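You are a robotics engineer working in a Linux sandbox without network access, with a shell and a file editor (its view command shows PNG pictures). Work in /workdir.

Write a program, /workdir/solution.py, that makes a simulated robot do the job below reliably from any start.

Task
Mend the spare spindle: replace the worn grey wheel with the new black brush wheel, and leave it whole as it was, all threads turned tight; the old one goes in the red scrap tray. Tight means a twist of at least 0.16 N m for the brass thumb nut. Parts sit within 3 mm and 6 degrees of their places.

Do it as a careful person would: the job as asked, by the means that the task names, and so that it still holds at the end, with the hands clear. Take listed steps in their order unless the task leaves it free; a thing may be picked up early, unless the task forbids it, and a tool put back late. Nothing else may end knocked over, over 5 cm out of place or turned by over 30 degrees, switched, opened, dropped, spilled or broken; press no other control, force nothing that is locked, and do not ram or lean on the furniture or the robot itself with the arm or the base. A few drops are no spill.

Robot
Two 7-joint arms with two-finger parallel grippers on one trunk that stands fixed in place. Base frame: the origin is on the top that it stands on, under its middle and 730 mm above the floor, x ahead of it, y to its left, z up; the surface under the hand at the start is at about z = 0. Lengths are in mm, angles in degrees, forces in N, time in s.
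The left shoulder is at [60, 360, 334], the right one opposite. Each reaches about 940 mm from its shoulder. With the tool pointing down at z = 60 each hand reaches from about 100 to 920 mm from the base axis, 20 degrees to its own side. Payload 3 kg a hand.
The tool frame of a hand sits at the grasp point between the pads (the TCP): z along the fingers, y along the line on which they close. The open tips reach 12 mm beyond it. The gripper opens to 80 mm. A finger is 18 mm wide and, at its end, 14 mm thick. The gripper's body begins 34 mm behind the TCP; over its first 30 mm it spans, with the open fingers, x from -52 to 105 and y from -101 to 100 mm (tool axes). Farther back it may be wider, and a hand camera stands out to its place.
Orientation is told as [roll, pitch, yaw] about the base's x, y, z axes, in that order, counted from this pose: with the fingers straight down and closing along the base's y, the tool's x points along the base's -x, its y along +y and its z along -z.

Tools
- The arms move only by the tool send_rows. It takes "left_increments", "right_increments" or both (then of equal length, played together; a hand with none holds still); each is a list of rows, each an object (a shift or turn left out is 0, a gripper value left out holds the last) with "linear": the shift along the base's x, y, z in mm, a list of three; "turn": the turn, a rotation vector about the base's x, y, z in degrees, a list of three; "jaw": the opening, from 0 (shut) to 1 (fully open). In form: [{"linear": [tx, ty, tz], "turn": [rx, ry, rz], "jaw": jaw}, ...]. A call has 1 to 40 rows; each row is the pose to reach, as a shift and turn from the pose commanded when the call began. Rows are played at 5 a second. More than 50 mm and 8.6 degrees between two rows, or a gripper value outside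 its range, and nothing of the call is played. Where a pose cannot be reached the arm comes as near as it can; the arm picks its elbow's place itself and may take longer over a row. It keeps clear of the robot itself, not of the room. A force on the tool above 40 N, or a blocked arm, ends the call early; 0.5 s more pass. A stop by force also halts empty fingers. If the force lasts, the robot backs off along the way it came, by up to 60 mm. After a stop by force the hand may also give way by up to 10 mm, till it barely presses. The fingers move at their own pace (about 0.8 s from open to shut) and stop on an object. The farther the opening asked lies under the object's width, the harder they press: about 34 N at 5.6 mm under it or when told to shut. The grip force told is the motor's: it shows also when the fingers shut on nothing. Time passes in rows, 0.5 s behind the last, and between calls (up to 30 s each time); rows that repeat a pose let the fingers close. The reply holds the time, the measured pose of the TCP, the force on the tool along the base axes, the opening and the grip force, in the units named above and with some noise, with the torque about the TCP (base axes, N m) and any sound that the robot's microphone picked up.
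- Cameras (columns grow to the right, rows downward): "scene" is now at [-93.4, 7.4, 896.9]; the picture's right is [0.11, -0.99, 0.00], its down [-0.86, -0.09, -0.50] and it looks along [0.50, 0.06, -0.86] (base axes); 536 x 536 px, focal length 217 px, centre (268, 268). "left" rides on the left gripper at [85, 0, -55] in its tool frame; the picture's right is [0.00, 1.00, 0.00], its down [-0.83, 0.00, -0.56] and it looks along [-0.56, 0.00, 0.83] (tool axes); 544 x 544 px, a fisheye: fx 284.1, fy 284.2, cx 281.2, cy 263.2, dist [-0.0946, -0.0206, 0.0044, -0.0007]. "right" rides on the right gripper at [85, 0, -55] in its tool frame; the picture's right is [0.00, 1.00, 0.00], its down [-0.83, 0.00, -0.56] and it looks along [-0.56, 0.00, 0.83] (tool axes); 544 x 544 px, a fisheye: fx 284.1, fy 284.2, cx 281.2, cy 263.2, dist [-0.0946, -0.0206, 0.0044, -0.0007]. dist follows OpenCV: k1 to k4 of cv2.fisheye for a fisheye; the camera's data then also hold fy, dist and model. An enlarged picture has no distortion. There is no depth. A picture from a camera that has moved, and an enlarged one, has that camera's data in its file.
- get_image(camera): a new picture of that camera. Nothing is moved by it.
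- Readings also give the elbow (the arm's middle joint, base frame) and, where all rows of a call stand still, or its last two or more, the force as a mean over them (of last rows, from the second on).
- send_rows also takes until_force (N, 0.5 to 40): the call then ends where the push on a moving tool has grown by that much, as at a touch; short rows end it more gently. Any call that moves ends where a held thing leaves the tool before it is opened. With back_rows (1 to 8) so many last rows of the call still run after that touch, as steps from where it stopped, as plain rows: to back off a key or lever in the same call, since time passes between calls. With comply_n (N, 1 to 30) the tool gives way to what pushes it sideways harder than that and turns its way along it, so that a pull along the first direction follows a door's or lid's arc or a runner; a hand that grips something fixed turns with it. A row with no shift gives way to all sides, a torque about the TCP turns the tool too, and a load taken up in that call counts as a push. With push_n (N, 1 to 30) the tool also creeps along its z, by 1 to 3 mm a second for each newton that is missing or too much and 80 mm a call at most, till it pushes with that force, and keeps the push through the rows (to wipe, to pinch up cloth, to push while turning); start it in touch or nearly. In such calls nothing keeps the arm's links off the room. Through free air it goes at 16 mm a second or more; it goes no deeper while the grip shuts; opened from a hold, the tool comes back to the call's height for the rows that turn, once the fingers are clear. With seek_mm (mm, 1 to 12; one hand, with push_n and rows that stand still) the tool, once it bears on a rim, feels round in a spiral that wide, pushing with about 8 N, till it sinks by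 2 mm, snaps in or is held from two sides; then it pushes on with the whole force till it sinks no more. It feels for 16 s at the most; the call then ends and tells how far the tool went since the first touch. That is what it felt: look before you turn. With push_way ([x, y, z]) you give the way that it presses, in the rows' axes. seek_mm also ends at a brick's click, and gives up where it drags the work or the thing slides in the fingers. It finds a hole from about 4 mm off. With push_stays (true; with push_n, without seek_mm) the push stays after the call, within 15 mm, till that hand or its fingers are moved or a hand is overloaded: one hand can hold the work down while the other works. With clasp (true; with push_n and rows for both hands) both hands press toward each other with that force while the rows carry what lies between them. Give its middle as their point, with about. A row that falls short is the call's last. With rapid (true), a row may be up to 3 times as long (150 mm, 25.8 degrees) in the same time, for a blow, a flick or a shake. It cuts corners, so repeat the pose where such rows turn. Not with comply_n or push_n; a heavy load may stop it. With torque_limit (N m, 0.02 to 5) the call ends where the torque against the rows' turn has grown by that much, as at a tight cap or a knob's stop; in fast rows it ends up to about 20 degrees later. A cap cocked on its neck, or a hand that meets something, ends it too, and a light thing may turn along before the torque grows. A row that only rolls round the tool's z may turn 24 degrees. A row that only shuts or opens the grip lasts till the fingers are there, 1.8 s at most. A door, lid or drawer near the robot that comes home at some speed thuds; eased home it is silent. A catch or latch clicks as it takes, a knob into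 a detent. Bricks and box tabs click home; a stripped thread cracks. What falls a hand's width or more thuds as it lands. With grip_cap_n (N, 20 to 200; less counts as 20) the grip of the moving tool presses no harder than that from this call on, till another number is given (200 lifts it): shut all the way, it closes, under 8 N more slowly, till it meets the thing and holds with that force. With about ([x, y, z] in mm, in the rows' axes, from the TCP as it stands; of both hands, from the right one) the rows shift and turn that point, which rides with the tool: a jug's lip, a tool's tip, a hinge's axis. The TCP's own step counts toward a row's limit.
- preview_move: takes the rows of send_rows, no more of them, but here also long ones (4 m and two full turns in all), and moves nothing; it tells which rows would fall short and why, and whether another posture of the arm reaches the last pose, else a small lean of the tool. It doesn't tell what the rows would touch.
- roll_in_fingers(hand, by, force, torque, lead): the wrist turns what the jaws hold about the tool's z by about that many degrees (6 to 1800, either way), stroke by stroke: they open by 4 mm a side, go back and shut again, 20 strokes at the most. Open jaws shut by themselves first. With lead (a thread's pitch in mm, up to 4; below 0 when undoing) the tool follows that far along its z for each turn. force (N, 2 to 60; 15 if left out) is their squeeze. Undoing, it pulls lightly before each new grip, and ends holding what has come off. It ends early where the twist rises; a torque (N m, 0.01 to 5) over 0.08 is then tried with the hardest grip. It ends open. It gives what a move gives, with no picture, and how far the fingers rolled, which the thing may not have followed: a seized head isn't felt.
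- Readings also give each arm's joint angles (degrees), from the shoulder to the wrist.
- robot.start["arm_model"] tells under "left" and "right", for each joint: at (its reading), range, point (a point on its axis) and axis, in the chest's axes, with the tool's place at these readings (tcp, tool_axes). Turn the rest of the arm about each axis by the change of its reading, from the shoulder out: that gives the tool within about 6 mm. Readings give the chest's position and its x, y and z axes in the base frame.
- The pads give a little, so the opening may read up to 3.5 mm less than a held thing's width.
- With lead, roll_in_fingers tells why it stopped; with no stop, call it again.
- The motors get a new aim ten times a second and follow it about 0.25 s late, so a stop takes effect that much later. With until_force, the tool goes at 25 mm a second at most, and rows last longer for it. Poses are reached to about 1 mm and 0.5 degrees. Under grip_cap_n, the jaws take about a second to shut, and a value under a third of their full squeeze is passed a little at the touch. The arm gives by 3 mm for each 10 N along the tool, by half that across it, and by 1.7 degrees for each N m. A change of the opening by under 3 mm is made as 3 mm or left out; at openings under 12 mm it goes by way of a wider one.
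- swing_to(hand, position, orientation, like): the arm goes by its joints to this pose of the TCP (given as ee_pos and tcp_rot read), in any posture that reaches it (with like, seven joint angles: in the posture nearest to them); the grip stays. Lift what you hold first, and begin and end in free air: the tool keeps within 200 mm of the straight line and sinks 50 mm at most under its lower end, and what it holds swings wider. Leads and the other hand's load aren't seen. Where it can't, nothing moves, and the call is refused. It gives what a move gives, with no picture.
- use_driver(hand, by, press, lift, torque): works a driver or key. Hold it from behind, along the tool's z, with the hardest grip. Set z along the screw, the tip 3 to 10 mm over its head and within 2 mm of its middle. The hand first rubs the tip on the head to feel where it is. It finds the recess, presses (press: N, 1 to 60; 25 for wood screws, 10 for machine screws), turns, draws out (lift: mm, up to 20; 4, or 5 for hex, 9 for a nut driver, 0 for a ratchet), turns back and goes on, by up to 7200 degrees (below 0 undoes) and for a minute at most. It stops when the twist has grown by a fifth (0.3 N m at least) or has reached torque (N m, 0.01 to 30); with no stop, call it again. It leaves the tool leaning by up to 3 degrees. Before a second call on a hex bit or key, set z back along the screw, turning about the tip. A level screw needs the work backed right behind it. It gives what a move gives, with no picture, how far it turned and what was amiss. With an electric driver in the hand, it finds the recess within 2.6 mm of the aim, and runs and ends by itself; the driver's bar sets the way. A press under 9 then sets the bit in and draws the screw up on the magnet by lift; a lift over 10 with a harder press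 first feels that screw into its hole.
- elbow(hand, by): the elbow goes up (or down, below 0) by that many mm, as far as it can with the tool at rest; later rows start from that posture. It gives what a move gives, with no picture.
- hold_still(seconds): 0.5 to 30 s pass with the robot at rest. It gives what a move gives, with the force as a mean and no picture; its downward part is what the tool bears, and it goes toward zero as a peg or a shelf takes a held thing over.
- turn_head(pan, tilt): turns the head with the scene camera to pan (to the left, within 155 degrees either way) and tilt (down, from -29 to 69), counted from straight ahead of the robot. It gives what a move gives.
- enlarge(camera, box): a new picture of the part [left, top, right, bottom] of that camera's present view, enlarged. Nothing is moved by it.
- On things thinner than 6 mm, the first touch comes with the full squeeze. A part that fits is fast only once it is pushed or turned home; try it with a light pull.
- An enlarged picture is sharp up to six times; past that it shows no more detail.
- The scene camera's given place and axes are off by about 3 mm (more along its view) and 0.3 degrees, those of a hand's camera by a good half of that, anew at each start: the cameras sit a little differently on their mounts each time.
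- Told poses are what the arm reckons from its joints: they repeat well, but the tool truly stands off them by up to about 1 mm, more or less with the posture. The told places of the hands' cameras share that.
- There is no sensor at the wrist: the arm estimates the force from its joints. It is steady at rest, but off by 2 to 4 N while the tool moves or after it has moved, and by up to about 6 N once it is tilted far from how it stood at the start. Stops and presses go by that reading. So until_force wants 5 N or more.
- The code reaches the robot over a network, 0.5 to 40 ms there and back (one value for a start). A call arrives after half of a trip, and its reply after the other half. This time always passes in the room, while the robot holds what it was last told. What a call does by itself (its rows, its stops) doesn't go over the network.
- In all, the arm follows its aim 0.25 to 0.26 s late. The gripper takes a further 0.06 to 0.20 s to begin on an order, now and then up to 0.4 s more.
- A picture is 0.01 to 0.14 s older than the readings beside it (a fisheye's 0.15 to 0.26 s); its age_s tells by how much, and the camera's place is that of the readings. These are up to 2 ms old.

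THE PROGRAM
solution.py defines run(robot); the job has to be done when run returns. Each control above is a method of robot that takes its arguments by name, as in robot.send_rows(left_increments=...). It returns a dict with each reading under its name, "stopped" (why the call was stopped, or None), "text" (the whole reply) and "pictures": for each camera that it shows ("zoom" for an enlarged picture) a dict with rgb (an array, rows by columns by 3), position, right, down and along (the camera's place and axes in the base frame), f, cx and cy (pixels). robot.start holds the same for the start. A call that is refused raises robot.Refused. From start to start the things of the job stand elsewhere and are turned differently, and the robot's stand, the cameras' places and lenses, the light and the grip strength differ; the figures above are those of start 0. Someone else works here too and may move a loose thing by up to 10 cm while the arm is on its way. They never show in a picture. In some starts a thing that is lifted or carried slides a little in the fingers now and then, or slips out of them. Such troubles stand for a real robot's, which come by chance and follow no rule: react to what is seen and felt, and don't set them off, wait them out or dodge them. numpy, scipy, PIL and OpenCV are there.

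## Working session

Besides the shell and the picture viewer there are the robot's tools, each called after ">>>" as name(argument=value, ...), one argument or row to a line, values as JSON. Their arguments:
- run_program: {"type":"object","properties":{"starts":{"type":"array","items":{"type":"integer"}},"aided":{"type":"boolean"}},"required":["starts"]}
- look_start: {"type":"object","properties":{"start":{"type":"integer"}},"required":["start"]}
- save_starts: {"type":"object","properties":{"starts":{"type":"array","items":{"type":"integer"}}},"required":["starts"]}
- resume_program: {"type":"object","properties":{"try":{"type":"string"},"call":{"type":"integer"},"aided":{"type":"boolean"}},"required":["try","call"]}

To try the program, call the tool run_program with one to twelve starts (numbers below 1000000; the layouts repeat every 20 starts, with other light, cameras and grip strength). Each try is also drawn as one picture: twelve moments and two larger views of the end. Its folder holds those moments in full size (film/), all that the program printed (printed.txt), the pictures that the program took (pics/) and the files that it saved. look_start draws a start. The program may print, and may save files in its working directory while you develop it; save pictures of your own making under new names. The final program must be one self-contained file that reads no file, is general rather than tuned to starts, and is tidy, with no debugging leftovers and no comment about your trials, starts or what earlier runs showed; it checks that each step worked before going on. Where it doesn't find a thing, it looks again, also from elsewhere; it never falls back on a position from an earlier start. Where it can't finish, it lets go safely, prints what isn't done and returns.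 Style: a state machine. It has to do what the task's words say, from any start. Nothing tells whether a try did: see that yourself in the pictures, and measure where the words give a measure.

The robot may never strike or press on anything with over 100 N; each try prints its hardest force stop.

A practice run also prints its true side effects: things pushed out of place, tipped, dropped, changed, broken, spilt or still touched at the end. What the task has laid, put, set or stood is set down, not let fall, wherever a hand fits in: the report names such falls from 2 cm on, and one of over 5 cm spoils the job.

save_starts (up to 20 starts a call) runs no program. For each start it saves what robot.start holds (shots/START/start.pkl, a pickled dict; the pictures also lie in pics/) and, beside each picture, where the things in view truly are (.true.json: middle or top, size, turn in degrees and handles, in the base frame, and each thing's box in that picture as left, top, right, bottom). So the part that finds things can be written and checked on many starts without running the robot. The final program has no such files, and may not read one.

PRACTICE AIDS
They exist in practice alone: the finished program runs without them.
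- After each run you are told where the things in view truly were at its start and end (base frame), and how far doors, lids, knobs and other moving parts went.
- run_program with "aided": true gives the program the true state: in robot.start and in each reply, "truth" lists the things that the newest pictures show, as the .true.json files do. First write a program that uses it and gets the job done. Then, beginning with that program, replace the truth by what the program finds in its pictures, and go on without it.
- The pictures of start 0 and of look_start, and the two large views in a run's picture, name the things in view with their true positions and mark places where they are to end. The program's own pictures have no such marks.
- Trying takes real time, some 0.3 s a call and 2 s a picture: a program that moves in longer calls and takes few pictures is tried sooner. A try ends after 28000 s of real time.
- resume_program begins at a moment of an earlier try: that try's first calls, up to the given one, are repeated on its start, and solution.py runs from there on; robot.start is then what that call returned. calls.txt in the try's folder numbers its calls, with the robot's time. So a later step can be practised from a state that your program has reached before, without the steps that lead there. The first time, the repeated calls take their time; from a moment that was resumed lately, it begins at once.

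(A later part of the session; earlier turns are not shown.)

>>> run_program(
  starts=[0,1,3,5,6,7,9,10,12,14,17,19],
  aided=true,
)

```text
start 0: the program ran to its end; ended at 17 s after 21 calls; force stops 0; side effects: none; picture: runs/010_start0/film.png
truly, at the start (base frame, mm): black brush wheel middle [199.0, -290.0, 15.0], turned -84.0 degrees; brown brush wheel middle [185.0, -45.0, 85.0], turned -90.0 degrees; calico mop middle [185.0, -45.0, 131.0], turned -90.0 degrees; clamp flange middle [185.0, -45.0, 151.0], turned -90.0 degrees; brass thumb nut middle [185.0, -45.0, 164.0], turned -90.0 degrees; worn grey wheel middle [185.0, -45.0, 55.0], turned -90.0 degrees; spindle scrap top [275.0, 285.0, 4.0], turned -90.0 degrees; leaflet middle [507.0, -148.0, 133.0], turned -93.0 degrees
truly, at the end (base frame, mm): black brush wheel middle [199.0, -290.0, 15.0], turned -84.0 degrees; brown brush wheel middle [185.0, -45.0, 85.0], turned -90.0 degrees; calico mop middle [185.0, -45.0, 131.0], turned -90.0 degrees; clamp flange middle [185.0, -45.0, 151.0], turned -90.0 degrees; brass thumb nut middle [185.0, -45.0, 164.0], turned -90.0 degrees; worn grey wheel middle [185.0, -45.0, 55.0], turned -90.0 degrees; spindle scrap top [275.0, 285.0, 4.0], turned -90.0 degrees; leaflet middle [507.0, -148.0, 133.0], turned -93.0 degrees
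rest t 2.5 pos [430.9, 399.2, 469.4] rot [0.1, 0.1, 0.0] F [-0.5, -1.0, -0.5] T [0.3, -0.21, -0.08] w 79.9 ff 0.0 q [-6, -34, 0, 131, 0, 83, -6] stop None
rest t 4.5 pos [430.4, -399.1, 469.6] rot [-0.1, 0.0, 0.2] F [-2.0, 0.3, 1.3] T [0.07, -0.14, -0.06] w 79.9 ff 0.1 q [-6, -34, 0, 131, 0, 83, -6] stop None
, -33.8, 0.3, 130.9, 0.1, 82.8, -6.3]
right_elbow: [-45.9, -348.0, 643.0]
chest position: [0.1, -0.1, 333.9]
chest axes: [[1.0, 0.0, 0.0], [0.0, 1.0, 0.0], [0.0, 0.0, 1.0]]
head pan, tilt: [0.1, 65.9] dict_keys([])
 t 8.9 pos [183.4, -44.3, 330.5] rot [0.1, 0.1, -60.1] F [0.6, -0.2, -0.9] T [0.03, 0.01, 0.02] w 79.9 ff 0.0 q [28, -29, 42, 141, 21, 64, -4] stop None
 t 10.3 pos [184.9, -44.4, 235.6] rot [-0.1, -0.1, -60.0] F [-1.7, 0.1, -0.8] T [0.2, -0.37, 0.2] w 79.9 ff 0.0 q [26, -19, 48, 148, 20, 46, -2] stop None
 t 12.4 pos [184.3, -45.0, 235.7] rot [0.0, 0.1, 119.5] F [-0.1, 0.4, -0.4] T [0.06, -0.27, 0.06] w 79.9 ff 0.0 q [52, -14, 21, 149, 7, 44, -173] stop None
 t 13.6 pos [184.9, -44.4, 180.7] rot [0.0, 0.0, 120.1] F [0.0, 0.0, 1.1] T [0.04, 0.04, -0.04] w 79.9 ff 0.0 q [51, -6, 23, 151, 4, 35, -170] stop None
 t 15.8 pos [184.8, -44.1, 180.4] rot [0.0, 0.0, -59.5] F [0.4, 0.2, -0.6] T [0.09, -0.15, -0.05] w 79.9 ff 0.0 q [37, -7, 37, 151, 8, 35, 8] stop None
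 t 17.2 pos [184.5, -44.6, 330.5] rot [-0.1, -0.1, -60.0] F [0.5, -0.4, -0.2] T [0.07, -0.11, 0.05] w 79.9 ff 0.0 q [38, -26, 33, 141, 15, 62, 0] stop None
left hand would fall short: row 1, 2 (row 1: the arm would meet the other arm; short by 5.0 mm and 0.0 degrees; no clear posture reaches the last pose from here)
dict_keys(['stopped', 'text', 'left hand would fall short', 'truth', 'pictures'])

start 1: the program ran to its end; ended at 18 s after 21 calls; force stops 0; side effects: none; picture: runs/010_start1/film.png
truly, at the start (base frame, mm): black brush wheel middle [191.0, -198.0, 15.0], turned -28.0 degrees; brown brush wheel middle [285.0, 5.0, 85.0], turned -90.0 degrees; calico mop middle [285.0, 5.0, 131.0], turned -90.0 degrees; clamp flange middle [285.0, 5.0, 151.0], turned -90.0 degrees; brass thumb nut middle [285.0, 5.0, 164.0], turned -90.0 degrees; worn grey wheel middle [285.0, 5.0, 55.0], turned -90.0 degrees; spindle scrap top [375.0, 335.0, 4.0], turned -90.0 degrees; leaflet middle [567.0, -142.0, 133.0], turned -74.0 degrees; red scrap tray middle [375.0, 335.0, 15.0], turned -90.0 degrees
truly, at the end (base frame, mm): black brush wheel middle [191.0, -198.0, 15.0], turned -28.0 degrees; brown brush wheel middle [285.0, 5.0, 85.0], turned -90.0 degrees; calico mop middle [285.0, 5.0, 131.0], turned -90.0 degrees; clamp flange middle [285.0, 5.0, 151.0], turned -90.0 degrees; brass thumb nut middle [285.0, 5.0, 164.0], turned -90.0 degrees; worn grey wheel middle [285.0, 5.0, 55.0], turned -90.0 degrees; spindle scrap top [375.0, 335.0, 4.0], turned -90.0 degrees; leaflet middle [567.0, -142.0, 133.0], turned -74.0 degrees
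rest t 1.9 pos [430.1, 399.5, 470.1] rot [-0.1, -0.1, 0.0] F [0.2, -0.1, 1.1] T [-0.08, -0.01, 0.04] w 80.1 ff 0.0 q [-2, -34, -3, 131, -2, 83, -4] stop None
rest t 4.3 pos [430.6, -399.8, 469.6] rot [-0.2, -0.1, 0.1] F [0.9, 0.4, -0.8] T [0.16, 0.17, -0.11] w 80.1 ff 0.0 q [-7, -34, 0, 131, 0, 83, -6] stop None
 -33.8, 0.5, 131.0, 0.1, 82.7, -6.3]
right_elbow: [-45.9, -346.9, 642.0]
chest position: [-0.1, -0.1, 333.9]
chest axes: [[1.0, 0.0, 0.0], [0.0, 1.0, 0.0], [0.0, 0.0, 1.0]]
head pan, tilt: [0.0, 65.9] dict_keys([])
 t 8.6 pos [284.2, 4.4, 329.8] rot [0.1, 0.1, -60.0] F [-1.1, 0.2, 2.2] T [-0.07, -0.2, 0.07] w 80.1 ff 0.1 q [30, -24, 26, 142, 12, 61, -12] stop None
 t 10.6 pos [284.9, 5.8, 234.9] rot [0.1, 0.0, -59.9] F [-0.8, -0.8, 1.6] T [0.11, -0.07, 0.0] w 80.1 ff 0.1 q [29, -16, 29, 149, 11, 45, -10] stop None
 t 12.8 pos [284.6, 5.3, 234.5] rot [0.2, 0.2, 119.7] F [-0.9, 1.3, 1.1] T [-0.08, -0.09, 0.02] w 80.1 ff 0.1 q [52, -14, 6, 150, 2, 44, -184] stop None
 t 14.0 pos [284.8, 5.8, 179.6] rot [0.2, 0.1, 120.2] F [0.1, 0.1, 0.6] T [-0.02, -0.08, 0.05] w 80.1 ff 0.1 q [52, -6, 6, 152, 2, 34, -183] stop None
 t 16.2 pos [285.1, 5.9, 179.4] rot [0.1, -0.1, -59.3] F [-1.2, -0.1, 1.2] T [0.02, -0.23, 0.1] w 80.1 ff 0.1 q [38, -7, 20, 152, 4, 34, -5] stop None
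 t 17.5 pos [284.2, 5.4, 329.6] rot [0.0, -0.2, -59.9] F [-0.4, -0.3, 0.4] T [0.03, -0.03, 0.02] w 80.1 ff 0.0 q [39, -23, 18, 142, 8, 60, -9] stop None
every row is in reach
dict_keys(['stopped', 'text', 'every row is in reach', 'truth', 'pictures'])

start 3: the program ran to its end; ended at 17 s after 21 calls; force stops 0; side effects: none; picture: runs/010_start3/film.png
truly, at the start (base frame, mm): black brush wheel middle [403.0, -383.0, 15.0], turned 179.0 degrees; brown brush wheel middle [285.0, -145.0, 85.0], turned -90.0 degrees; calico mop middle [285.0, -145.0, 131.0], turned -90.0 degrees; clamp flange middle [285.0, -145.0, 151.0], turned -90.0 degrees; brass thumb nut middle [285.0, -145.0, 164.0], turned -90.0 degrees; worn grey wheel middle [285.0, -145.0, 55.0], turned -90.0 degrees; spindle scrap top [375.0, 185.0, 4.0], turned -90.0 degrees; red scrap tray middle [375.0, 185.0, 15.0], turned -90.0 degrees; leaflet middle [619.0, -228.0, 133.0], turned -93.0 degrees
truly, at the end (base frame, mm): black brush wheel middle [403.0, -383.0, 15.0], turned 179.0 degrees; brown brush wheel middle [285.0, -145.0, 85.0], turned -90.0 degrees; calico mop middle [285.0, -145.0, 131.0], turned -90.0 degrees; clamp flange middle [285.0, -145.0, 151.0], turned -90.0 degrees; brass thumb nut middle [285.0, -145.0, 164.0], turned -90.0 degrees; worn grey wheel middle [285.0, -145.0, 55.0], turned -90.0 degrees; spindle scrap top [375.0, 185.0, 4.0], turned -90.0 degrees; leaflet middle [619.0, -228.0, 133.0], turned -93.0 degrees
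rest t 1.7 pos [429.6, 400.7, 470.2] rot [0.0, 0.1, 0.1] F [0.6, -1.0, -0.2] T [0.26, 0.04, 0.02] w 80.0 ff 0.0 q [-6, -34, 0, 131, 0, 83, -6] stop None
rest t 2.6 pos [429.8, -399.7, 469.5] rot [-0.2, -0.1, -0.1] F [0.4, -0.5, -1.2] T [-0.02, -0.02, 0.1] w 80.0 ff 0.0 q [-6, -34, 0, 131, 0, 83, -6] stop None
 -33.8, -0.1, 131.0, 0.0, 82.8, -6.1]
right_elbow: [-47.0, -349.0, 642.9]
chest position: [-0.2, 0.3, 334.0]
chest axes: [[1.0, 0.0, 0.0], [0.0, 1.0, 0.0], [0.0, 0.0, 1.0]]
head pan, tilt: [0.1, 66.0] dict_keys([])
 t 8.1 pos [286.1, -145.0, 329.4] rot [-0.3, -0.2, -60.1] F [-0.5, -1.4, 1.1] T [0.05, 0.07, 0.07] w 80.0 ff 0.0 q [23, 1, 43, 118, -1, 61, 6] stop None
 t 10.2 pos [285.8, -146.0, 234.5] rot [-0.3, -0.2, -60.2] F [1.3, 1.3, 0.9] T [-0.16, 0.24, 0.11] w 80.0 ff 0.0 q [25, 10, 42, 124, -9, 48, 12] stop None
 t 12.3 pos [285.7, -146.0, 235.6] rot [-0.1, 0.1, 119.4] F [-0.8, 0.2, 0.2] T [-0.15, -0.03, 0.05] w 80.0 ff 0.1 q [-1, 21, 70, 123, -26, 52, -157] stop None
 t 13.5 pos [285.5, -145.4, 179.9] rot [-0.1, 0.0, 120.0] F [-0.3, -0.1, 0.8] T [0.03, 0.05, 0.18] w 80.0 ff 0.0 q [6, 27, 61, 124, -33, 47, -152] stop None
 t 15.6 pos [285.7, -145.7, 179.9] rot [0.0, -0.2, -59.4] F [1.0, -0.2, -0.2] T [-0.02, 0.15, 0.05] w 80.0 ff 0.0 q [34, 15, 32, 126, -12, 41, 15] stop None
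 t 17.0 pos [285.2, -145.4, 330.3] rot [-0.1, -0.3, -59.9] F [-0.5, -0.7, 0.7] T [0.07, -0.12, 0.01] w 80.0 ff 0.1 q [32, 1, 35, 118, -1, 61, 7] stop None
left hand would fall short: row 2 (row 2: the arm would meet the robot's body; short by 74.0 mm and 0.0 degrees; no clear posture reaches the last pose from here)
dict_keys(['stopped', 'text', 'left hand would fall short', 'truth', 'pictures'])

start 5: the program ran to its end; ended at 16 s after 21 calls; force stops 0; side effects: none; picture: runs/010_start5/film.png
truly, at the start (base frame, mm): black brush wheel middle [246.0, -148.0, 15.0], turned -55.0 degrees; brown brush wheel middle [235.0, 5.0, 85.0], turned -90.0 degrees; calico mop middle [235.0, 5.0, 131.0], turned -90.0 degrees; clamp flange middle [235.0, 5.0, 151.0], turned -90.0 degrees; brass thumb nut middle [235.0, 5.0, 164.0], turned -90.0 degrees; worn grey wheel middle [235.0, 5.0, 55.0], turned -90.0 degrees; spindle scrap top [325.0, 335.0, 4.0], turned -90.0 degrees; leaflet middle [462.0, -204.0, 133.0], turned -82.0 degrees; red scrap tray middle [325.0, 335.0, 15.0], turned -90.0 degrees
truly, at the end (base frame, mm): black brush wheel middle [246.0, -148.0, 15.0], turned -55.0 degrees; brown brush wheel middle [235.0, 5.0, 85.0], turned -90.0 degrees; calico mop middle [235.0, 5.0, 131.0], turned -90.0 degrees; clamp flange middle [235.0, 5.0, 151.0], turned -90.0 degrees; brass thumb nut middle [235.0, 5.0, 164.0], turned -90.0 degrees; worn grey wheel middle [235.0, 5.0, 55.0], turned -90.0 degrees; spindle scrap top [325.0, 335.0, 4.0], turned -90.0 degrees; leaflet middle [462.0, -204.0, 133.0], turned -82.0 degrees
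rest t 1.1 pos [429.7, 400.1, 470.2] rot [-0.1, -0.2, 0.0] F [0.4, -2.9, 0.3] T [0.5, 0.08, -0.1] w 80.2 ff 0.0 q [-7, -34, 1, 131, 1, 83, -7] stop None
rest t 3.7 pos [430.7, -399.2, 470.1] rot [0.2, 0.0, 0.2] F [0.1, 0.6, 1.0] T [0.08, 0.02, 0.01] w 80.2 ff 0.1 q [-7, -34, 0, 131, 0, 83, -7] stop None
 -33.6, 0.5, 130.7, 0.4, 83.0, -6.6]
right_elbow: [-45.1, -346.9, 643.1]
chest position: [0.1, -0.1, 334.1]
chest axes: [[1.0, 0.0, 0.0], [0.0, 1.0, 0.0], [0.0, 0.0, 1.0]]
head pan, tilt: [-0.1, 66.0] dict_keys([])
 t 7.8 pos [234.2, 4.9, 330.0] rot [0.3, 0.2, -60.1] F [-0.9, 1.7, -1.7] T [-0.18, -0.18, -0.06] w 80.2 ff 0.0 q [26, -32, 35, 145, 19, 64, -12] stop None
 t 9.1 pos [235.0, 5.1, 234.9] rot [0.2, 0.0, -60.1] F [-0.8, -1.4, 1.7] T [0.14, -0.08, 0.0] w 80.2 ff 0.0 q [25, -23, 40, 153, 20, 46, -11] stop None
 t 11.2 pos [235.4, 4.9, 234.7] rot [-0.1, 0.1, 119.5] F [-0.5, 0.3, 0.4] T [-0.01, -0.03, -0.07] w 80.2 ff 0.0 q [53, -18, 11, 154, 5, 44, -180] stop None
 t 12.4 pos [234.9, 5.4, 180.0] rot [0.1, 0.3, 120.0] F [-0.3, -0.8, 0.4] T [0.16, 0.01, -0.13] w 80.2 ff 0.1 q [53, -11, 11, 156, 4, 34, -179] stop None
 t 14.5 pos [235.2, 5.6, 179.6] rot [0.0, 0.3, -59.3] F [0.3, 0.4, 1.2] T [-0.09, -0.05, -0.21] w 80.2 ff 0.0 q [32, -12, 33, 156, 11, 35, -4] stop None
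 t 15.8 pos [235.0, 5.2, 329.6] rot [0.0, 0.2, -59.9] F [-1.8, -0.7, 0.7] T [0.08, -0.19, -0.27] w 80.2 ff 0.0 q [35, -30, 27, 145, 14, 62, -8] stop None
left hand would fall short: row 2 (row 2: the arm would meet the robot's body; short by 4.0 mm and 0.0 degrees; no clear posture reaches the last pose from here; it does with the tool turned by [-7.0, 13.0, 0.0] degrees about the base axes)
dict_keys(['stopped', 'text', 'left hand would fall short', 'truth', 'pictures'])

start 6: the program ran to its end; ended at 19 s after 21 calls; force stops 0; side effects: none; picture: runs/010_start6/film.png
truly, at the start (base frame, mm): black brush wheel middle [307.0, -368.0, 15.0], turned 52.0 degrees; brown brush wheel middle [235.0, -195.0, 85.0], turned -90.0 degrees; calico mop middle [235.0, -195.0, 131.0], turned -90.0 degrees; clamp flange middle [235.0, -195.0, 151.0], turned -90.0 degrees; brass thumb nut middle [235.0, -195.0, 164.0], turned -90.0 degrees; worn grey wheel middle [235.0, -195.0, 55.0], turned -90.0 degrees; spindle scrap top [325.0, 135.0, 4.0], turned -90.0 degrees; leaflet middle [553.0, -374.0, 133.0], turned -90.0 degrees
truly, at the end (base frame, mm): black brush wheel middle [307.0, -368.0, 15.0], turned 52.0 degrees; brown brush wheel middle [235.0, -195.0, 85.0], turned -90.0 degrees; calico mop middle [235.0, -195.0, 131.0], turned -90.0 degrees; clamp flange middle [235.0, -195.0, 151.0], turned -90.0 degrees; brass thumb nut middle [235.0, -195.0, 164.0], turned -90.0 degrees; worn grey wheel middle [235.0, -195.0, 55.0], turned -90.0 degrees; spindle scrap top [325.0, 135.0, 4.0], turned -90.0 degrees; leaflet middle [553.0, -374.0, 133.0], turned -90.0 degrees
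rest t 2.8 pos [430.6, 399.1, 469.8] rot [0.0, 0.1, 0.2] F [0.0, 0.3, 0.1] T [-0.08, -0.13, -0.11] w 80.1 ff 0.0 q [-6, -34, 0, 131, 0, 83, -6] stop None
rest t 4.0 pos [430.1, -399.7, 469.9] rot [-0.1, 0.1, -0.1] F [-0.8, -1.2, 0.8] T [0.09, -0.03, 0.14] w 80.1 ff 0.0 q [-7, -34, 1, 131, 0, 83, -6] stop None
 -33.7, 0.7, 130.8, 0.4, 82.9, -6.4]
right_elbow: [-45.9, -345.9, 643.0]
chest position: [0.1, -0.0, 334.0]
chest axes: [[1.0, 0.0, 0.0], [0.0, 1.0, 0.0], [0.0, 0.0, 1.0]]
head pan, tilt: [-0.1, 66.0] dict_keys([])
 t 9.9 pos [235.1, -193.8, 330.4] rot [0.0, -0.2, -60.1] F [0.0, 0.6, -0.4] T [0.05, -0.02, -0.21] w 80.1 ff 0.0 q [25, 8, 49, 112, -7, 63, 17] stop None
 t 12.0 pos [234.3, -194.4, 235.8] rot [0.0, -0.1, -60.1] F [0.2, 1.4, 0.5] T [-0.09, 0.07, -0.15] w 80.1 ff 0.1 q [27, 18, 48, 118, -17, 52, 24] stop None
 t 14.2 pos [235.1, -194.0, 235.5] rot [0.1, 0.0, 119.4] F [-0.5, 0.7, -0.3] T [-0.1, -0.1, 0.03] w 80.1 ff 0.0 q [4, 38, 76, 115, -43, 62, -140] stop None
 t 15.3 pos [234.7, -194.0, 180.0] rot [0.1, -0.1, 120.0] F [0.3, 1.5, 0.0] T [-0.18, -0.06, -0.01] w 80.1 ff 0.0 q [9, 42, 70, 117, -48, 57, -136] stop None
 t 17.5 pos [234.5, -194.5, 180.2] rot [0.0, -0.2, -59.9] F [-1.1, 1.1, -0.4] T [-0.15, 0.02, -0.2] w 80.1 ff 0.1 q [34, 22, 40, 120, -20, 45, 26] stop None
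 t 18.8 pos [234.3, -193.4, 330.7] rot [-0.1, -0.2, -60.2] F [0.2, 0.8, 0.4] T [-0.19, 0.11, -0.21] w 80.1 ff 0.1 q [28, 8, 46, 112, -6, 63, 17] stop None
left hand would fall short: row 1, 2 (row 1: the arm would meet the other arm; short by 207.0 mm and 0.0 degrees; no clear posture reaches the last pose from here)
dict_keys(['stopped', 'text', 'left hand would fall short', 'truth', 'pictures'])

start 7: the program ran to its end; ended at 16 s after 21 calls; force stops 0; side effects: none; picture: runs/010_start7/film.png
truly, at the start (base frame, mm): black brush wheel middle [246.0, -263.0, 15.0], turned -170.0 degrees; brown brush wheel middle [285.0, -95.0, 85.0], turned -90.0 degrees; calico mop middle [285.0, -95.0, 131.0], turned -90.0 degrees; clamp flange middle [285.0, -95.0, 151.0], turned -90.0 degrees; brass thumb nut middle [285.0, -95.0, 164.0], turned -90.0 degrees; worn grey wheel middle [285.0, -95.0, 55.0], turned -90.0 degrees; spindle scrap top [375.0, 235.0, 4.0], turned -90.0 degrees; leaflet middle [521.0, -114.0, 133.0], turned -78.0 degrees; red scrap tray middle [375.0, 235.0, 15.0], turned -90.0 degrees
truly, at the end (base frame, mm): black brush wheel middle [246.0, -263.0, 15.0], turned -170.0 degrees; brown brush wheel middle [285.0, -95.0, 85.0], turned -90.0 degrees; calico mop middle [285.0, -95.0, 131.0], turned -90.0 degrees; clamp flange middle [285.0, -95.0, 151.0], turned -90.0 degrees; brass thumb nut middle [285.0, -95.0, 164.0], turned -90.0 degrees; worn grey wheel middle [285.0, -95.0, 55.0], turned -90.0 degrees; spindle scrap top [375.0, 235.0, 4.0], turned -90.0 degrees; leaflet middle [521.0, -114.0, 133.0], turned -78.0 degrees
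rest t 2.0 pos [429.5, 400.5, 469.7] rot [-0.1, -0.1, 0.0] F [2.0, -1.2, -1.5] T [0.07, 0.17, 0.05] w 80.0 ff 0.0 q [-6, -34, 0, 131, 0, 83, -6] stop None
rest t 3.1 pos [429.5, -400.0, 469.4] rot [0.1, -0.2, 0.0] F [2.6, 0.6, -1.4] T [0.08, 0.39, 0.01] w 80.0 ff 0.0 q [-6, -34, 0, 131, 0, 83, -6] stop None
33.8, -0.1, 130.9, -0.1, 82.9, -6.1]
right_elbow: [-47.1, -348.9, 642.1]
chest position: [-0.1, -0.0, 334.1]
chest axes: [[1.0, 0.0, 0.0], [0.0, 1.0, 0.0], [0.0, 0.0, 1.0]]
head pan, tilt: [0.1, 66.0] dict_keys([])
 t 7.7 pos [285.3, -95.6, 329.9] rot [0.2, 0.2, -59.9] F [2.2, 0.8, -0.4] T [-0.15, 0.14, 0.13] w 80.0 ff 0.0 q [23, -8, 40, 126, 6, 60, -1] stop None
 t 9.1 pos [285.1, -95.6, 235.2] rot [0.1, 0.1, -59.9] F [3.0, -1.8, 0.5] T [0.21, 0.27, 0.15] w 80.0 ff 0.1 q [23, 1, 41, 133, -1, 46, 5] stop None
 t 11.2 pos [285.4, -95.4, 235.4] rot [0.0, 0.3, 119.6] F [2.5, -1.2, -0.2] T [0.1, 0.36, 0.07] w 80.0 ff 0.1 q [22, 1, 42, 133, -1, 46, -176] stop None
 t 12.4 pos [285.0, -95.5, 180.2] rot [0.0, 0.2, 120.1] F [0.6, -0.5, 1.5] T [0.03, 0.2, 0.06] w 80.0 ff 0.1 q [23, 9, 40, 135, -9, 38, -170] stop None
 t 14.6 pos [285.6, -95.6, 179.6] rot [0.2, 0.3, -59.4] F [1.6, 0.3, -0.4] T [-0.06, 0.09, 0.05] w 80.0 ff 0.0 q [38, 8, 25, 135, -5, 39, 8] stop None
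 t 16.1 pos [286.0, -95.1, 330.4] rot [0.1, 0.2, -59.9] F [0.7, -0.4, -1.1] T [-0.09, 0.09, -0.13] w 80.0 ff 0.2 q [37, -7, 26, 126, 3, 60, 1] stop None
left hand would fall short: row 2 (row 2: the arm would meet the robot's body; short by 66.0 mm and 0.0 degrees; no clear posture reaches the last pose from here)
dict_keys(['stopped', 'text', 'left hand would fall short', 'truth', 'pictures'])

start 9: the program ran to its end; ended at 16 s after 21 calls; force stops 0; side effects: none; picture: runs/010_start9/film.png
truly, at the start (base frame, mm): black brush wheel middle [205.0, -136.0, 15.0], turned 14.0 degrees; brown brush wheel middle [285.0, 5.0, 85.0], turned -90.0 degrees; calico mop middle [285.0, 5.0, 131.0], turned -90.0 degrees; clamp flange middle [285.0, 5.0, 151.0], turned -90.0 degrees; brass thumb nut middle [285.0, 5.0, 164.0], turned -90.0 degrees; worn grey wheel middle [285.0, 5.0, 55.0], turned -90.0 degrees; spindle scrap top [375.0, 335.0, 4.0], turned -90.0 degrees; leaflet middle [542.0, -195.0, 133.0], turned -96.0 degrees; red scrap tray middle [375.0, 335.0, 15.0], turned -90.0 degrees
truly, at the end (base frame, mm): black brush wheel middle [205.0, -136.0, 15.0], turned 14.0 degrees; brown brush wheel middle [285.0, 5.0, 85.0], turned -90.0 degrees; calico mop middle [285.0, 5.0, 131.0], turned -90.0 degrees; clamp flange middle [285.0, 5.0, 151.0], turned -90.0 degrees; brass thumb nut middle [285.0, 5.0, 164.0], turned -90.0 degrees; worn grey wheel middle [285.0, 5.0, 55.0], turned -90.0 degrees; spindle scrap top [375.0, 335.0, 4.0], turned -90.0 degrees; leaflet middle [542.0, -195.0, 133.0], turned -96.0 degrees
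rest t 1.5 pos [429.6, 400.3, 469.7] rot [0.0, -0.1, -0.1] F [0.2, 0.5, 0.5] T [0.32, 0.1, -0.09] w 80.0 ff 0.1 q [-7, -34, 0, 131, 0, 83, -7] stop None
rest t 3.3 pos [429.7, -399.8, 470.0] rot [0.1, -0.1, -0.2] F [-1.5, 3.4, 1.7] T [-0.43, -0.04, 0.06] w 80.0 ff 0.1 q [-8, -34, 1, 131, 1, 83, -7] stop None
, -33.8, 1.4, 130.9, 0.8, 83.0, -6.8]
right_elbow: [-45.9, -343.2, 642.0]
chest position: [0.0, -0.0, 334.0]
chest axes: [[1.0, 0.0, 0.0], [0.0, 1.0, 0.0], [0.0, 0.0, 1.0]]
head pan, tilt: [0.1, 66.0] dict_keys([])
 t 7.5 pos [285.0, 5.0, 330.0] rot [0.2, 0.1, -59.8] F [1.5, 0.3, 2.7] T [0.15, 0.28, -0.02] w 80.0 ff 0.1 q [25, -26, 30, 142, 14, 62, -14] stop None
 t 8.8 pos [285.3, 4.6, 235.1] rot [0.1, 0.0, -59.8] F [0.6, -0.7, 1.4] T [0.18, 0.18, 0.09] w 80.0 ff 0.0 q [24, -16, 34, 149, 13, 45, -12] stop None
 t 10.9 pos [284.7, 5.2, 235.2] rot [0.1, 0.2, 119.8] F [0.9, -1.6, 1.3] T [0.32, 0.18, 0.04] w 80.0 ff 0.0 q [48, -14, 9, 150, 3, 44, -185] stop None
 t 12.0 pos [285.5, 4.6, 180.3] rot [0.1, 0.1, 120.3] F [1.8, -0.4, 1.8] T [0.25, 0.41, 0.01] w 80.0 ff 0.0 q [48, -6, 10, 152, 2, 34, -184] stop None
 t 14.2 pos [285.4, 5.0, 180.0] rot [0.0, 0.2, -59.6] F [0.7, 0.4, 2.4] T [0.26, 0.14, -0.05] w 80.0 ff 0.1 q [34, -7, 24, 152, 5, 35, -6] stop None
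 t 15.5 pos [285.1, 4.6, 330.7] rot [0.0, 0.0, -59.9] F [-0.2, -0.4, 0.3] T [0.25, 0.06, -0.14] w 80.0 ff 0.0 q [34, -24, 22, 142, 10, 61, -10] stop None
every row is in reach
dict_keys(['stopped', 'text', 'every row is in reach', 'truth', 'pictures'])

start 10: the program ran to its end; ended at 16 s after 21 calls; force stops 0; side effects: none; picture: runs/010_start10/film.png
truly, at the start (base frame, mm): black brush wheel middle [289.0, -499.0, 15.0], turned 14.0 degrees; brown brush wheel middle [285.0, -145.0, 85.0], turned -90.0 degrees; calico mop middle [285.0, -145.0, 131.0], turned -90.0 degrees; clamp flange middle [285.0, -145.0, 151.0], turned -90.0 degrees; brass thumb nut middle [285.0, -145.0, 164.0], turned -90.0 degrees; worn grey wheel middle [285.0, -145.0, 55.0], turned -90.0 degrees; spindle scrap top [375.0, 185.0, 4.0], turned -90.0 degrees; leaflet middle [563.0, -142.0, 133.0], turned -105.0 degrees
truly, at the end (base frame, mm): black brush wheel middle [289.0, -499.0, 15.0], turned 14.0 degrees; brown brush wheel middle [285.0, -145.0, 85.0], turned -90.0 degrees; calico mop middle [285.0, -145.0, 131.0], turned -90.0 degrees; clamp flange middle [285.0, -145.0, 151.0], turned -90.0 degrees; brass thumb nut middle [285.0, -145.0, 164.0], turned -90.0 degrees; worn grey wheel middle [285.0, -145.0, 55.0], turned -90.0 degrees; spindle scrap top [375.0, 185.0, 4.0], turned -90.0 degrees; leaflet middle [563.0, -142.0, 133.0], turned -105.0 degrees
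rest t 2.1 pos [429.3, 400.0, 469.7] rot [0.0, -0.1, -0.1] F [-0.5, 0.1, -0.6] T [0.01, 0.08, -0.04] w 80.0 ff 0.1 q [-6, -34, 0, 131, 0, 83, -6] stop None
rest t 3.5 pos [430.2, -399.9, 470.0] rot [-0.2, 0.0, 0.1] F [-0.9, -0.6, -1.8] T [-0.16, -0.12, -0.06] w 80.0 ff 0.1 q [-5, -34, -1, 131, 0, 83, -6] stop None
33.8, -0.6, 130.9, -0.5, 82.9, -5.8]
right_elbow: [-46.8, -351.1, 642.8]
chest position: [-0.0, -0.2, 333.9]
chest axes: [[1.0, 0.0, 0.0], [0.0, 1.0, 0.0], [0.0, 0.0, 1.0]]
head pan, tilt: [0.0, 65.9] dict_keys([])
 t 8.3 pos [285.3, -145.0, 330.1] rot [-0.1, 0.1, -59.7] F [0.1, 0.5, -1.9] T [0.03, 0.11, -0.08] w 80.0 ff 0.2 q [23, 2, 43, 118, -1, 62, 7] stop None
 t 9.6 pos [285.1, -144.9, 234.9] rot [0.0, 0.1, -60.1] F [-1.4, 0.3, -0.2] T [-0.01, -0.13, 0.05] w 80.0 ff 0.0 q [25, 10, 42, 124, -9, 49, 12] stop None
 t 11.8 pos [285.2, -144.6, 235.6] rot [-0.1, 0.3, 119.8] F [-0.8, -0.4, -1.1] T [0.0, -0.16, -0.1] w 80.0 ff 0.1 q [-1, 21, 70, 123, -25, 52, -157] stop None
 t 12.9 pos [285.4, -145.0, 180.2] rot [0.0, 0.2, 120.3] F [-0.7, -0.4, 0.1] T [0.07, -0.1, 0.16] w 80.0 ff 0.0 q [6, 27, 62, 125, -33, 47, -151] stop None
 t 15.0 pos [285.9, -144.6, 180.4] rot [-0.1, -0.1, -59.4] F [-0.5, 0.5, -1.2] T [-0.05, 0.01, 0.11] w 80.0 ff 0.1 q [34, 15, 32, 126, -12, 42, 15] stop None
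 t 16.4 pos [285.4, -144.6, 330.5] rot [-0.1, -0.2, -59.9] F [-1.1, 0.6, -0.2] T [-0.04, -0.18, 0.0] w 80.0 ff 0.1 q [31, 1, 35, 118, -1, 61, 6] stop None
left hand would fall short: row 2 (row 2: the arm would meet the robot's body; short by 73.0 mm and 0.0 degrees; no clear posture reaches the last pose from here)
dict_keys(['stopped', 'text', 'left hand would fall short', 'truth', 'pictures'])

start 12: the program ran to its end; ended at 16 s after 21 calls; force stops 0; side effects: none; picture: runs/010_start12/film.png
truly, at the start (base frame, mm): black brush wheel middle [111.0, -218.0, 15.0], turned 70.0 degrees; brown brush wheel middle [235.0, 5.0, 85.0], turned -90.0 degrees; calico mop middle [235.0, 5.0, 131.0], turned -90.0 degrees; clamp flange middle [235.0, 5.0, 151.0], turned -90.0 degrees; brass thumb nut middle [235.0, 5.0, 164.0], turned -90.0 degrees; worn grey wheel middle [235.0, 5.0, 55.0], turned -90.0 degrees; spindle scrap top [325.0, 335.0, 4.0], turned -90.0 degrees; leaflet middle [510.0, 12.0, 133.0], turned -96.0 degrees
truly, at the end (base frame, mm): black brush wheel middle [111.0, -218.0, 15.0], turned 70.0 degrees; brown brush wheel middle [235.0, 5.0, 85.0], turned -90.0 degrees; calico mop middle [235.0, 5.0, 131.0], turned -90.0 degrees; clamp flange middle [235.0, 5.0, 151.0], turned -90.0 degrees; brass thumb nut middle [235.0, 5.0, 164.0], turned -90.0 degrees; worn grey wheel middle [235.0, 5.0, 55.0], turned -90.0 degrees; spindle scrap top [325.0, 335.0, 4.0], turned -90.0 degrees; leaflet middle [510.0, 12.0, 133.0], turned -96.0 degrees
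rest t 1.8 pos [429.8, 399.8, 470.1] rot [0.2, -0.1, -0.1] F [-0.5, -1.6, 2.2] T [0.04, -0.11, -0.11] w 79.9 ff 0.0 q [-6, -34, 0, 131, 0, 83, -6] stop None
rest t 3.8 pos [429.8, -399.8, 470.1] rot [-0.2, 0.0, 0.1] F [0.6, 0.9, 0.0] T [-0.09, 0.22, 0.03] w 79.9 ff 0.0 q [-7, -34, 1, 131, 0, 83, -6] stop None
, -33.8, 0.7, 130.9, 0.1, 82.9, -6.5]
right_elbow: [-46.9, -346.0, 641.9]
chest position: [0.2, -0.1, 334.2]
chest axes: [[1.0, 0.0, 0.0], [0.0, 1.0, 0.0], [0.0, 0.0, 1.0]]
head pan, tilt: [0.0, 66.0] dict_keys([])
 t 8.0 pos [234.9, 5.0, 330.0] rot [-0.1, 0.0, -59.9] F [-0.2, 0.4, 1.4] T [0.02, 0.01, -0.08] w 79.9 ff 0.1 q [27, -32, 34, 145, 19, 64, -12] stop None
 t 9.4 pos [235.3, 5.3, 234.8] rot [-0.1, 0.1, -59.9] F [-0.5, 1.5, 1.2] T [-0.21, 0.02, -0.03] w 79.9 ff 0.1 q [26, -22, 39, 153, 19, 46, -11] stop None
 t 11.5 pos [235.2, 5.1, 234.8] rot [0.0, 0.2, 119.9] F [0.7, 0.7, 2.7] T [-0.08, -0.01, -0.07] w 79.9 ff 0.0 q [54, -18, 10, 154, 4, 44, -180] stop None
 t 12.7 pos [235.3, 5.4, 179.6] rot [0.0, 0.2, 120.1] F [0.4, -0.3, 3.3] T [0.0, 0.02, 0.1] w 79.9 ff 0.1 q [53, -10, 11, 156, 3, 34, -179] stop None
 t 14.8 pos [235.5, 5.4, 179.8] rot [-0.1, 0.2, -59.6] F [-0.1, 2.6, 3.2] T [-0.28, 0.02, -0.07] w 79.9 ff 0.1 q [33, -12, 32, 156, 11, 35, -4] stop None
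 t 16.2 pos [235.1, 5.4, 330.3] rot [-0.1, 0.0, -60.0] F [-1.8, 0.6, -1.4] T [-0.04, -0.2, -0.09] w 79.9 ff 0.0 q [36, -30, 26, 146, 14, 62, -8] stop None
every row is in reach
dict_keys(['stopped', 'text', 'every row is in reach', 'truth', 'pictures'])

start 14: the program ran to its end; ended at 17 s after 21 calls; force stops 0; side effects: none; picture: runs/010_start14/film.png
truly, at the start (base frame, mm): black brush wheel middle [267.0, -194.0, 15.0], turned -64.0 degrees; brown brush wheel middle [235.0, -45.0, 85.0], turned -90.0 degrees; calico mop middle [235.0, -45.0, 131.0], turned -90.0 degrees; clamp flange middle [235.0, -45.0, 151.0], turned -90.0 degrees; brass thumb nut middle [235.0, -45.0, 164.0], turned -90.0 degrees; worn grey wheel middle [235.0, -45.0, 55.0], turned -90.0 degrees; spindle scrap top [325.0, 285.0, 4.0], turned -90.0 degrees; leaflet middle [486.0, -74.0, 133.0], turned -88.0 degrees
truly, at the end (base frame, mm): black brush wheel middle [267.0, -194.0, 15.0], turned -64.0 degrees; brown brush wheel middle [235.0, -45.0, 85.0], turned -90.0 degrees; calico mop middle [235.0, -45.0, 131.0], turned -90.0 degrees; clamp flange middle [235.0, -45.0, 151.0], turned -90.0 degrees; brass thumb nut middle [235.0, -45.0, 164.0], turned -90.0 degrees; worn grey wheel middle [235.0, -45.0, 55.0], turned -90.0 degrees; spindle scrap top [325.0, 285.0, 4.0], turned -90.0 degrees; leaflet middle [486.0, -74.0, 133.0], turned -88.0 degrees
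rest t 2.0 pos [430.0, 400.1, 470.2] rot [-0.1, -0.2, 0.1] F [0.9, -0.5, 2.2] T [-0.2, 0.16, 0.03] w 80.1 ff 0.1 q [-6, -34, 0, 131, 0, 83, -6] stop None
rest t 4.2 pos [431.0, -399.3, 470.0] rot [-0.1, 0.0, 0.0] F [-0.3, 1.3, 0.2] T [-0.06, -0.25, 0.09] w 80.1 ff 0.1 q [-8, -34, 2, 131, 1, 83, -7] stop None
 -33.6, 1.5, 130.8, 0.8, 82.8, -6.8]
right_elbow: [-45.0, -343.1, 643.0]
chest position: [-0.1, -0.1, 333.9]
chest axes: [[1.0, 0.0, 0.0], [0.0, 1.0, 0.0], [0.0, 0.0, 1.0]]
head pan, tilt: [0.1, 66.1] dict_keys([])
 t 8.6 pos [234.4, -44.6, 329.6] rot [0.2, 0.2, -60.0] F [0.3, 0.5, 1.5] T [-0.07, -0.06, 0.12] w 80.1 ff 0.0 q [25, -23, 39, 138, 16, 62, -6] stop None
 t 9.9 pos [234.9, -45.1, 235.1] rot [0.2, 0.1, -60.0] F [1.5, 0.7, 1.9] T [-0.08, 0.17, -0.12] w 80.1 ff 0.1 q [24, -14, 44, 145, 13, 45, -3] stop None
 t 12.1 pos [234.9, -44.6, 234.6] rot [0.2, 0.2, 119.4] F [1.3, 0.1, 1.6] T [-0.1, 0.19, 0.02] w 80.1 ff 0.1 q [46, -11, 20, 146, 6, 44, -178] stop None
 t 13.3 pos [234.9, -45.5, 179.6] rot [0.2, 0.1, 119.9] F [1.1, 0.5, 1.5] T [-0.36, -0.12, 0.07] w 80.1 ff 0.1 q [46, -3, 21, 148, 2, 35, -175] stop None
 t 15.4 pos [235.1, -45.0, 180.0] rot [0.2, 0.1, -59.7] F [0.2, -0.2, 1.8] T [-0.16, 0.0, 0.07] w 80.1 ff 0.1 q [38, -4, 29, 148, 3, 35, 5] stop None
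 t 16.8 pos [234.4, -44.4, 329.2] rot [0.1, 0.1, -60.1] F [0.7, 1.4, 2.8] T [-0.34, 0.08, 0.02] w 80.1 ff 0.0 q [39, -20, 26, 138, 10, 60, -1] stop None
left hand would fall short: row 2 (row 2: the arm would meet the robot's body; short by 65.0 mm and 0.0 degrees; no clear posture reaches the last pose from here)
dict_keys(['stopped', 'text', 'left hand would fall short', 'truth', 'pictures'])

start 17: the program ran to its end; ended at 18 s after 21 calls; force stops 0; side effects: none; picture: runs/010_start17/film.png
truly, at the start (base frame, mm): black brush wheel middle [337.0, -343.0, 15.0], turned 106.0 degrees; brown brush wheel middle [235.0, -195.0, 85.0], turned -90.0 degrees; calico mop middle [235.0, -195.0, 131.0], turned -90.0 degrees; clamp flange middle [235.0, -195.0, 151.0], turned -90.0 degrees; brass thumb nut middle [235.0, -195.0, 164.0], turned -90.0 degrees; worn grey wheel middle [235.0, -195.0, 55.0], turned -90.0 degrees; spindle scrap top [325.0, 135.0, 4.0], turned -90.0 degrees; leaflet middle [523.0, -200.0, 133.0], turned -92.0 degrees
truly, at the end (base frame, mm): black brush wheel middle [337.0, -343.0, 15.0], turned 106.0 degrees; brown brush wheel middle [235.0, -195.0, 85.0], turned -90.0 degrees; calico mop middle [235.0, -195.0, 131.0], turned -90.0 degrees; clamp flange middle [235.0, -195.0, 151.0], turned -90.0 degrees; brass thumb nut middle [235.0, -195.0, 164.0], turned -90.0 degrees; worn grey wheel middle [235.0, -195.0, 55.0], turned -90.0 degrees; spindle scrap top [325.0, 135.0, 4.0], turned -90.0 degrees; leaflet middle [523.0, -200.0, 133.0], turned -92.0 degrees
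rest t 2.0 pos [429.9, 400.5, 470.2] rot [0.0, 0.1, 0.0] F [0.4, -1.5, 0.3] T [0.13, 0.02, 0.01] w 80.0 ff 0.0 q [-6, -34, 0, 131, 0, 83, -6] stop None
rest t 4.0 pos [429.1, -400.8, 470.0] rot [0.0, 0.0, 0.0] F [-0.6, 0.5, -0.5] T [-0.11, -0.09, -0.01] w 80.0 ff 0.1 q [-6, -34, 0, 131, 0, 83, -6] stop None
 -33.9, -0.3, 131.0, -0.2, 82.9, -6.1]
right_elbow: [-46.9, -349.1, 642.3]
chest position: [0.0, 0.1, 333.9]
chest axes: [[1.0, 0.0, 0.0], [0.0, 1.0, 0.0], [0.0, 0.0, 1.0]]
head pan, tilt: [0.0, 66.1] dict_keys([])
 t 9.4 pos [234.8, -195.8, 329.9] rot [0.0, -0.3, -60.0] F [0.9, 0.2, 1.0] T [-0.13, 0.16, 0.04] w 80.0 ff 0.0 q [25, 9, 49, 111, -8, 63, 18] stop None
 t 10.7 pos [235.0, -195.7, 234.6] rot [0.0, -0.1, -59.9] F [0.7, -1.3, 0.9] T [0.06, 0.07, 0.17] w 80.0 ff 0.1 q [27, 18, 48, 118, -17, 52, 24] stop None
 t 13.0 pos [234.8, -195.4, 235.2] rot [0.0, 0.0, 119.5] F [-1.1, -1.3, 0.3] T [0.06, -0.04, -0.04] w 80.0 ff 0.1 q [5, 39, 76, 115, -43, 62, -140] stop None
 t 14.2 pos [234.9, -195.0, 179.4] rot [0.0, -0.1, 120.1] F [-0.8, -1.1, 0.8] T [0.02, -0.1, 0.06] w 80.0 ff 0.1 q [9, 43, 70, 116, -49, 58, -136] stop None
 t 16.5 pos [234.9, -195.9, 180.1] rot [0.0, -0.2, -59.8] F [-0.8, -1.2, 1.3] T [0.11, -0.1, -0.06] w 80.0 ff 0.1 q [33, 22, 41, 119, -21, 45, 27] stop None
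 t 17.9 pos [235.3, -195.0, 330.0] rot [-0.1, -0.3, -60.1] F [-0.7, -0.4, -0.3] T [-0.01, -0.07, -0.01] w 80.0 ff 0.0 q [28, 8, 46, 112, -7, 63, 17] stop None
left hand would fall short: row 1, 2 (row 1: the arm would meet the other arm; short by 201.0 mm and 0.0 degrees; no clear posture reaches the last pose from here)
dict_keys(['stopped', 'text', 'left hand would fall short', 'truth', 'pictures'])

start 19: the program ran to its end; ended at 18 s after 21 calls; force stops 0; side effects: none; picture: runs/010_start19/film.png
truly, at the start (base frame, mm): black brush wheel middle [252.0, -357.0, 15.0], turned 124.0 degrees; brown brush wheel middle [285.0, -145.0, 85.0], turned -90.0 degrees; calico mop middle [285.0, -145.0, 131.0], turned -90.0 degrees; clamp flange middle [285.0, -145.0, 151.0], turned -90.0 degrees; brass thumb nut middle [285.0, -145.0, 164.0], turned -90.0 degrees; worn grey wheel middle [285.0, -145.0, 55.0], turned -90.0 degrees; spindle scrap top [375.0, 185.0, 4.0], turned -90.0 degrees; leaflet middle [512.0, -200.0, 133.0], turned -84.0 degrees; red scrap tray middle [375.0, 185.0, 15.0], turned -90.0 degrees
truly, at the end (base frame, mm): black brush wheel middle [252.0, -357.0, 15.0], turned 124.0 degrees; brown brush wheel middle [285.0, -145.0, 85.0], turned -90.0 degrees; calico mop middle [285.0, -145.0, 131.0], turned -90.0 degrees; clamp flange middle [285.0, -145.0, 151.0], turned -90.0 degrees; brass thumb nut middle [285.0, -145.0, 164.0], turned -90.0 degrees; worn grey wheel middle [285.0, -145.0, 55.0], turned -90.0 degrees; spindle scrap top [375.0, 185.0, 4.0], turned -90.0 degrees; leaflet middle [512.0, -200.0, 133.0], turned -84.0 degrees
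rest t 2.2 pos [429.6, 399.9, 469.6] rot [0.0, -0.1, -0.2] F [1.2, -0.3, -1.1] T [0.37, -0.01, 0.14] w 80.0 ff 0.1 q [-5, -34, -1, 131, 0, 83, -6] stop None
rest t 3.3 pos [429.9, -399.7, 469.9] rot [0.0, 0.1, 0.0] F [-1.2, 0.2, -1.5] T [-0.2, -0.14, -0.01] w 80.0 ff 0.0 q [-7, -34, 1, 131, 0, 83, -6] stop None
, -33.8, 0.6, 130.9, 0.3, 82.9, -6.5]
right_elbow: [-45.9, -345.9, 641.9]
chest position: [-0.1, 0.0, 334.1]
chest axes: [[1.0, 0.0, 0.0], [0.0, 1.0, 0.0], [0.0, 0.0, 1.0]]
head pan, tilt: [0.0, 66.0] dict_keys([])
 t 8.8 pos [286.3, -144.2, 330.2] rot [-0.1, 0.0, -59.7] F [-0.6, 1.2, 0.1] T [0.05, -0.03, 0.29] w 80.0 ff 0.0 q [24, 1, 42, 118, -1, 61, 7] stop None
 t 10.1 pos [285.5, -144.1, 234.9] rot [-0.1, 0.1, -59.7] F [1.4, 0.6, 2.4] T [-0.09, 0.19, 0.38] w 80.0 ff 0.0 q [26, 10, 41, 124, -8, 49, 12] stop None
 t 13.0 pos [285.2, -145.0, 235.4] rot [-0.1, 0.1, 120.1] F [0.0, 0.9, 1.0] T [0.05, 0.09, 0.29] w 80.0 ff 0.0 q [2, 18, 67, 123, -22, 51, -158] stop None
 t 14.2 pos [284.5, -144.6, 180.4] rot [-0.1, 0.0, 120.1] F [0.0, -0.2, 0.3] T [0.0, 0.11, 0.32] w 80.0 ff 0.0 q [8, 25, 59, 125, -30, 46, -153] stop None
 t 16.3 pos [285.3, -145.1, 180.5] rot [-0.2, 0.0, -59.5] F [0.6, 0.2, 1.0] T [0.08, 0.08, 0.3] w 80.0 ff 0.0 q [36, 15, 30, 126, -11, 42, 14] stop None
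 t 17.8 pos [285.1, -145.2, 330.4] rot [-0.2, 0.0, -60.0] F [-0.5, 1.6, 0.1] T [-0.09, 0.11, 0.08] w 80.0 ff 0.1 q [33, 1, 33, 118, 0, 61, 6] stop None
left hand would fall short: row 2 (row 2: the arm would meet the robot's body; short by 65.0 mm and 0.0 degrees; no clear posture reaches the last pose from here)
dict_keys(['stopped', 'text', 'left hand would fall short', 'truth', 'pictures'])
```

```bash
cd /workdir; ls runs; cat runs/*_start6/printed.txt | cut -c1-330 
```

```text
002_start2
003_start2
004_start2
005_start2
006_start2
007_start2
008_start2
009_start2
010_start0
010_start1
010_start10
010_start12
010_start14
010_start17
010_start19
010_start3
010_start5
010_start6
010_start7
010_start9
rest t 2.8 pos [430.6, 399.1, 469.8] rot [0.0, 0.1, 0.2] F [0.0, 0.3, 0.1] T [-0.08, -0.13, -0.11] w 80.1 ff 0.0 q [-6, -34, 0, 131, 0, 83, -6] stop None
rest t 4.0 pos [430.1, -399.7, 469.9] rot [-0.1, 0.1, -0.1] F [-0.8, -1.2, 0.8] T [0.09, -0.03, 0.14] w 80.1 ff 0.0 q [-7, -34, 1, 131, 0, 83, -6] stop None
 -33.7, 0.7, 130.8, 0.4, 82.9, -6.4]
right_elbow: [-45.9, -345.9, 643.0]
chest position: [0.1, -0.0, 334.0]
chest axes: [[1.0, 0.0, 0.0], [0.0, 1.0, 0.0], [0.0, 0.0, 1.0]]
head pan, tilt: [-0.1, 66.0] dict_keys([])
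 t 9.9 pos [235.1, -193.8, 330.4] rot [0.0, -0.2, -60.1] F [0.0, 0.6, -0.4] T [0.05, -0.02, -0.21] w 80.1 ff 0.0 q [25, 8, 49, 112, -7, 63, 17] stop None
 t 12.0 pos [234.3, -194.4, 235.8] rot [0.0, -0.1, -60.1] F [0.2, 1.4, 0.5] T [-0.09, 0.07, -0.15] w 80.1 ff 0.1 q [27, 18, 48, 118, -17, 52, 24] stop None
 t 14.2 pos [235.1, -194.0, 235.5] rot [0.1, 0.0, 119.4] F [-0.5, 0.7, -0.3] T [-0.1, -0.1, 0.03] w 80.1 ff 0.0 q [4, 38, 76, 115, -43, 62, -140] stop None
 t 15.3 pos [234.7, -194.0, 180.0] rot [0.1, -0.1, 120.0] F [0.3, 1.5, 0.0] T [-0.18, -0.06, -0.01] w 80.1 ff 0.0 q [9, 42, 70, 117, -48, 57, -136] stop None
 t 17.5 pos [234.5, -194.5, 180.2] rot [0.0, -0.2, -59.9] F [-1.1, 1.1, -0.4] T [-0.15, 0.02, -0.2] w 80.1 ff 0.1 q [34, 22, 40, 120, -20, 45, 26] stop None
 t 18.8 pos [234.3, -193.4, 330.7] rot [-0.1, -0.2, -60.2] F [0.2, 0.8, 0.4] T [-0.19, 0.11, -0.21] w 80.1 ff 0.1 q [28, 8, 46, 112, -6, 63, 17] stop None
left hand would fall short: row 1, 2 (row 1: the arm would meet the other arm; short by 207.0 mm and 0.0 degrees; no clear posture reaches the last pose from here)
dict_keys(['stopped', 'text', 'left hand would fall short', 'truth', 'pictures'])
```

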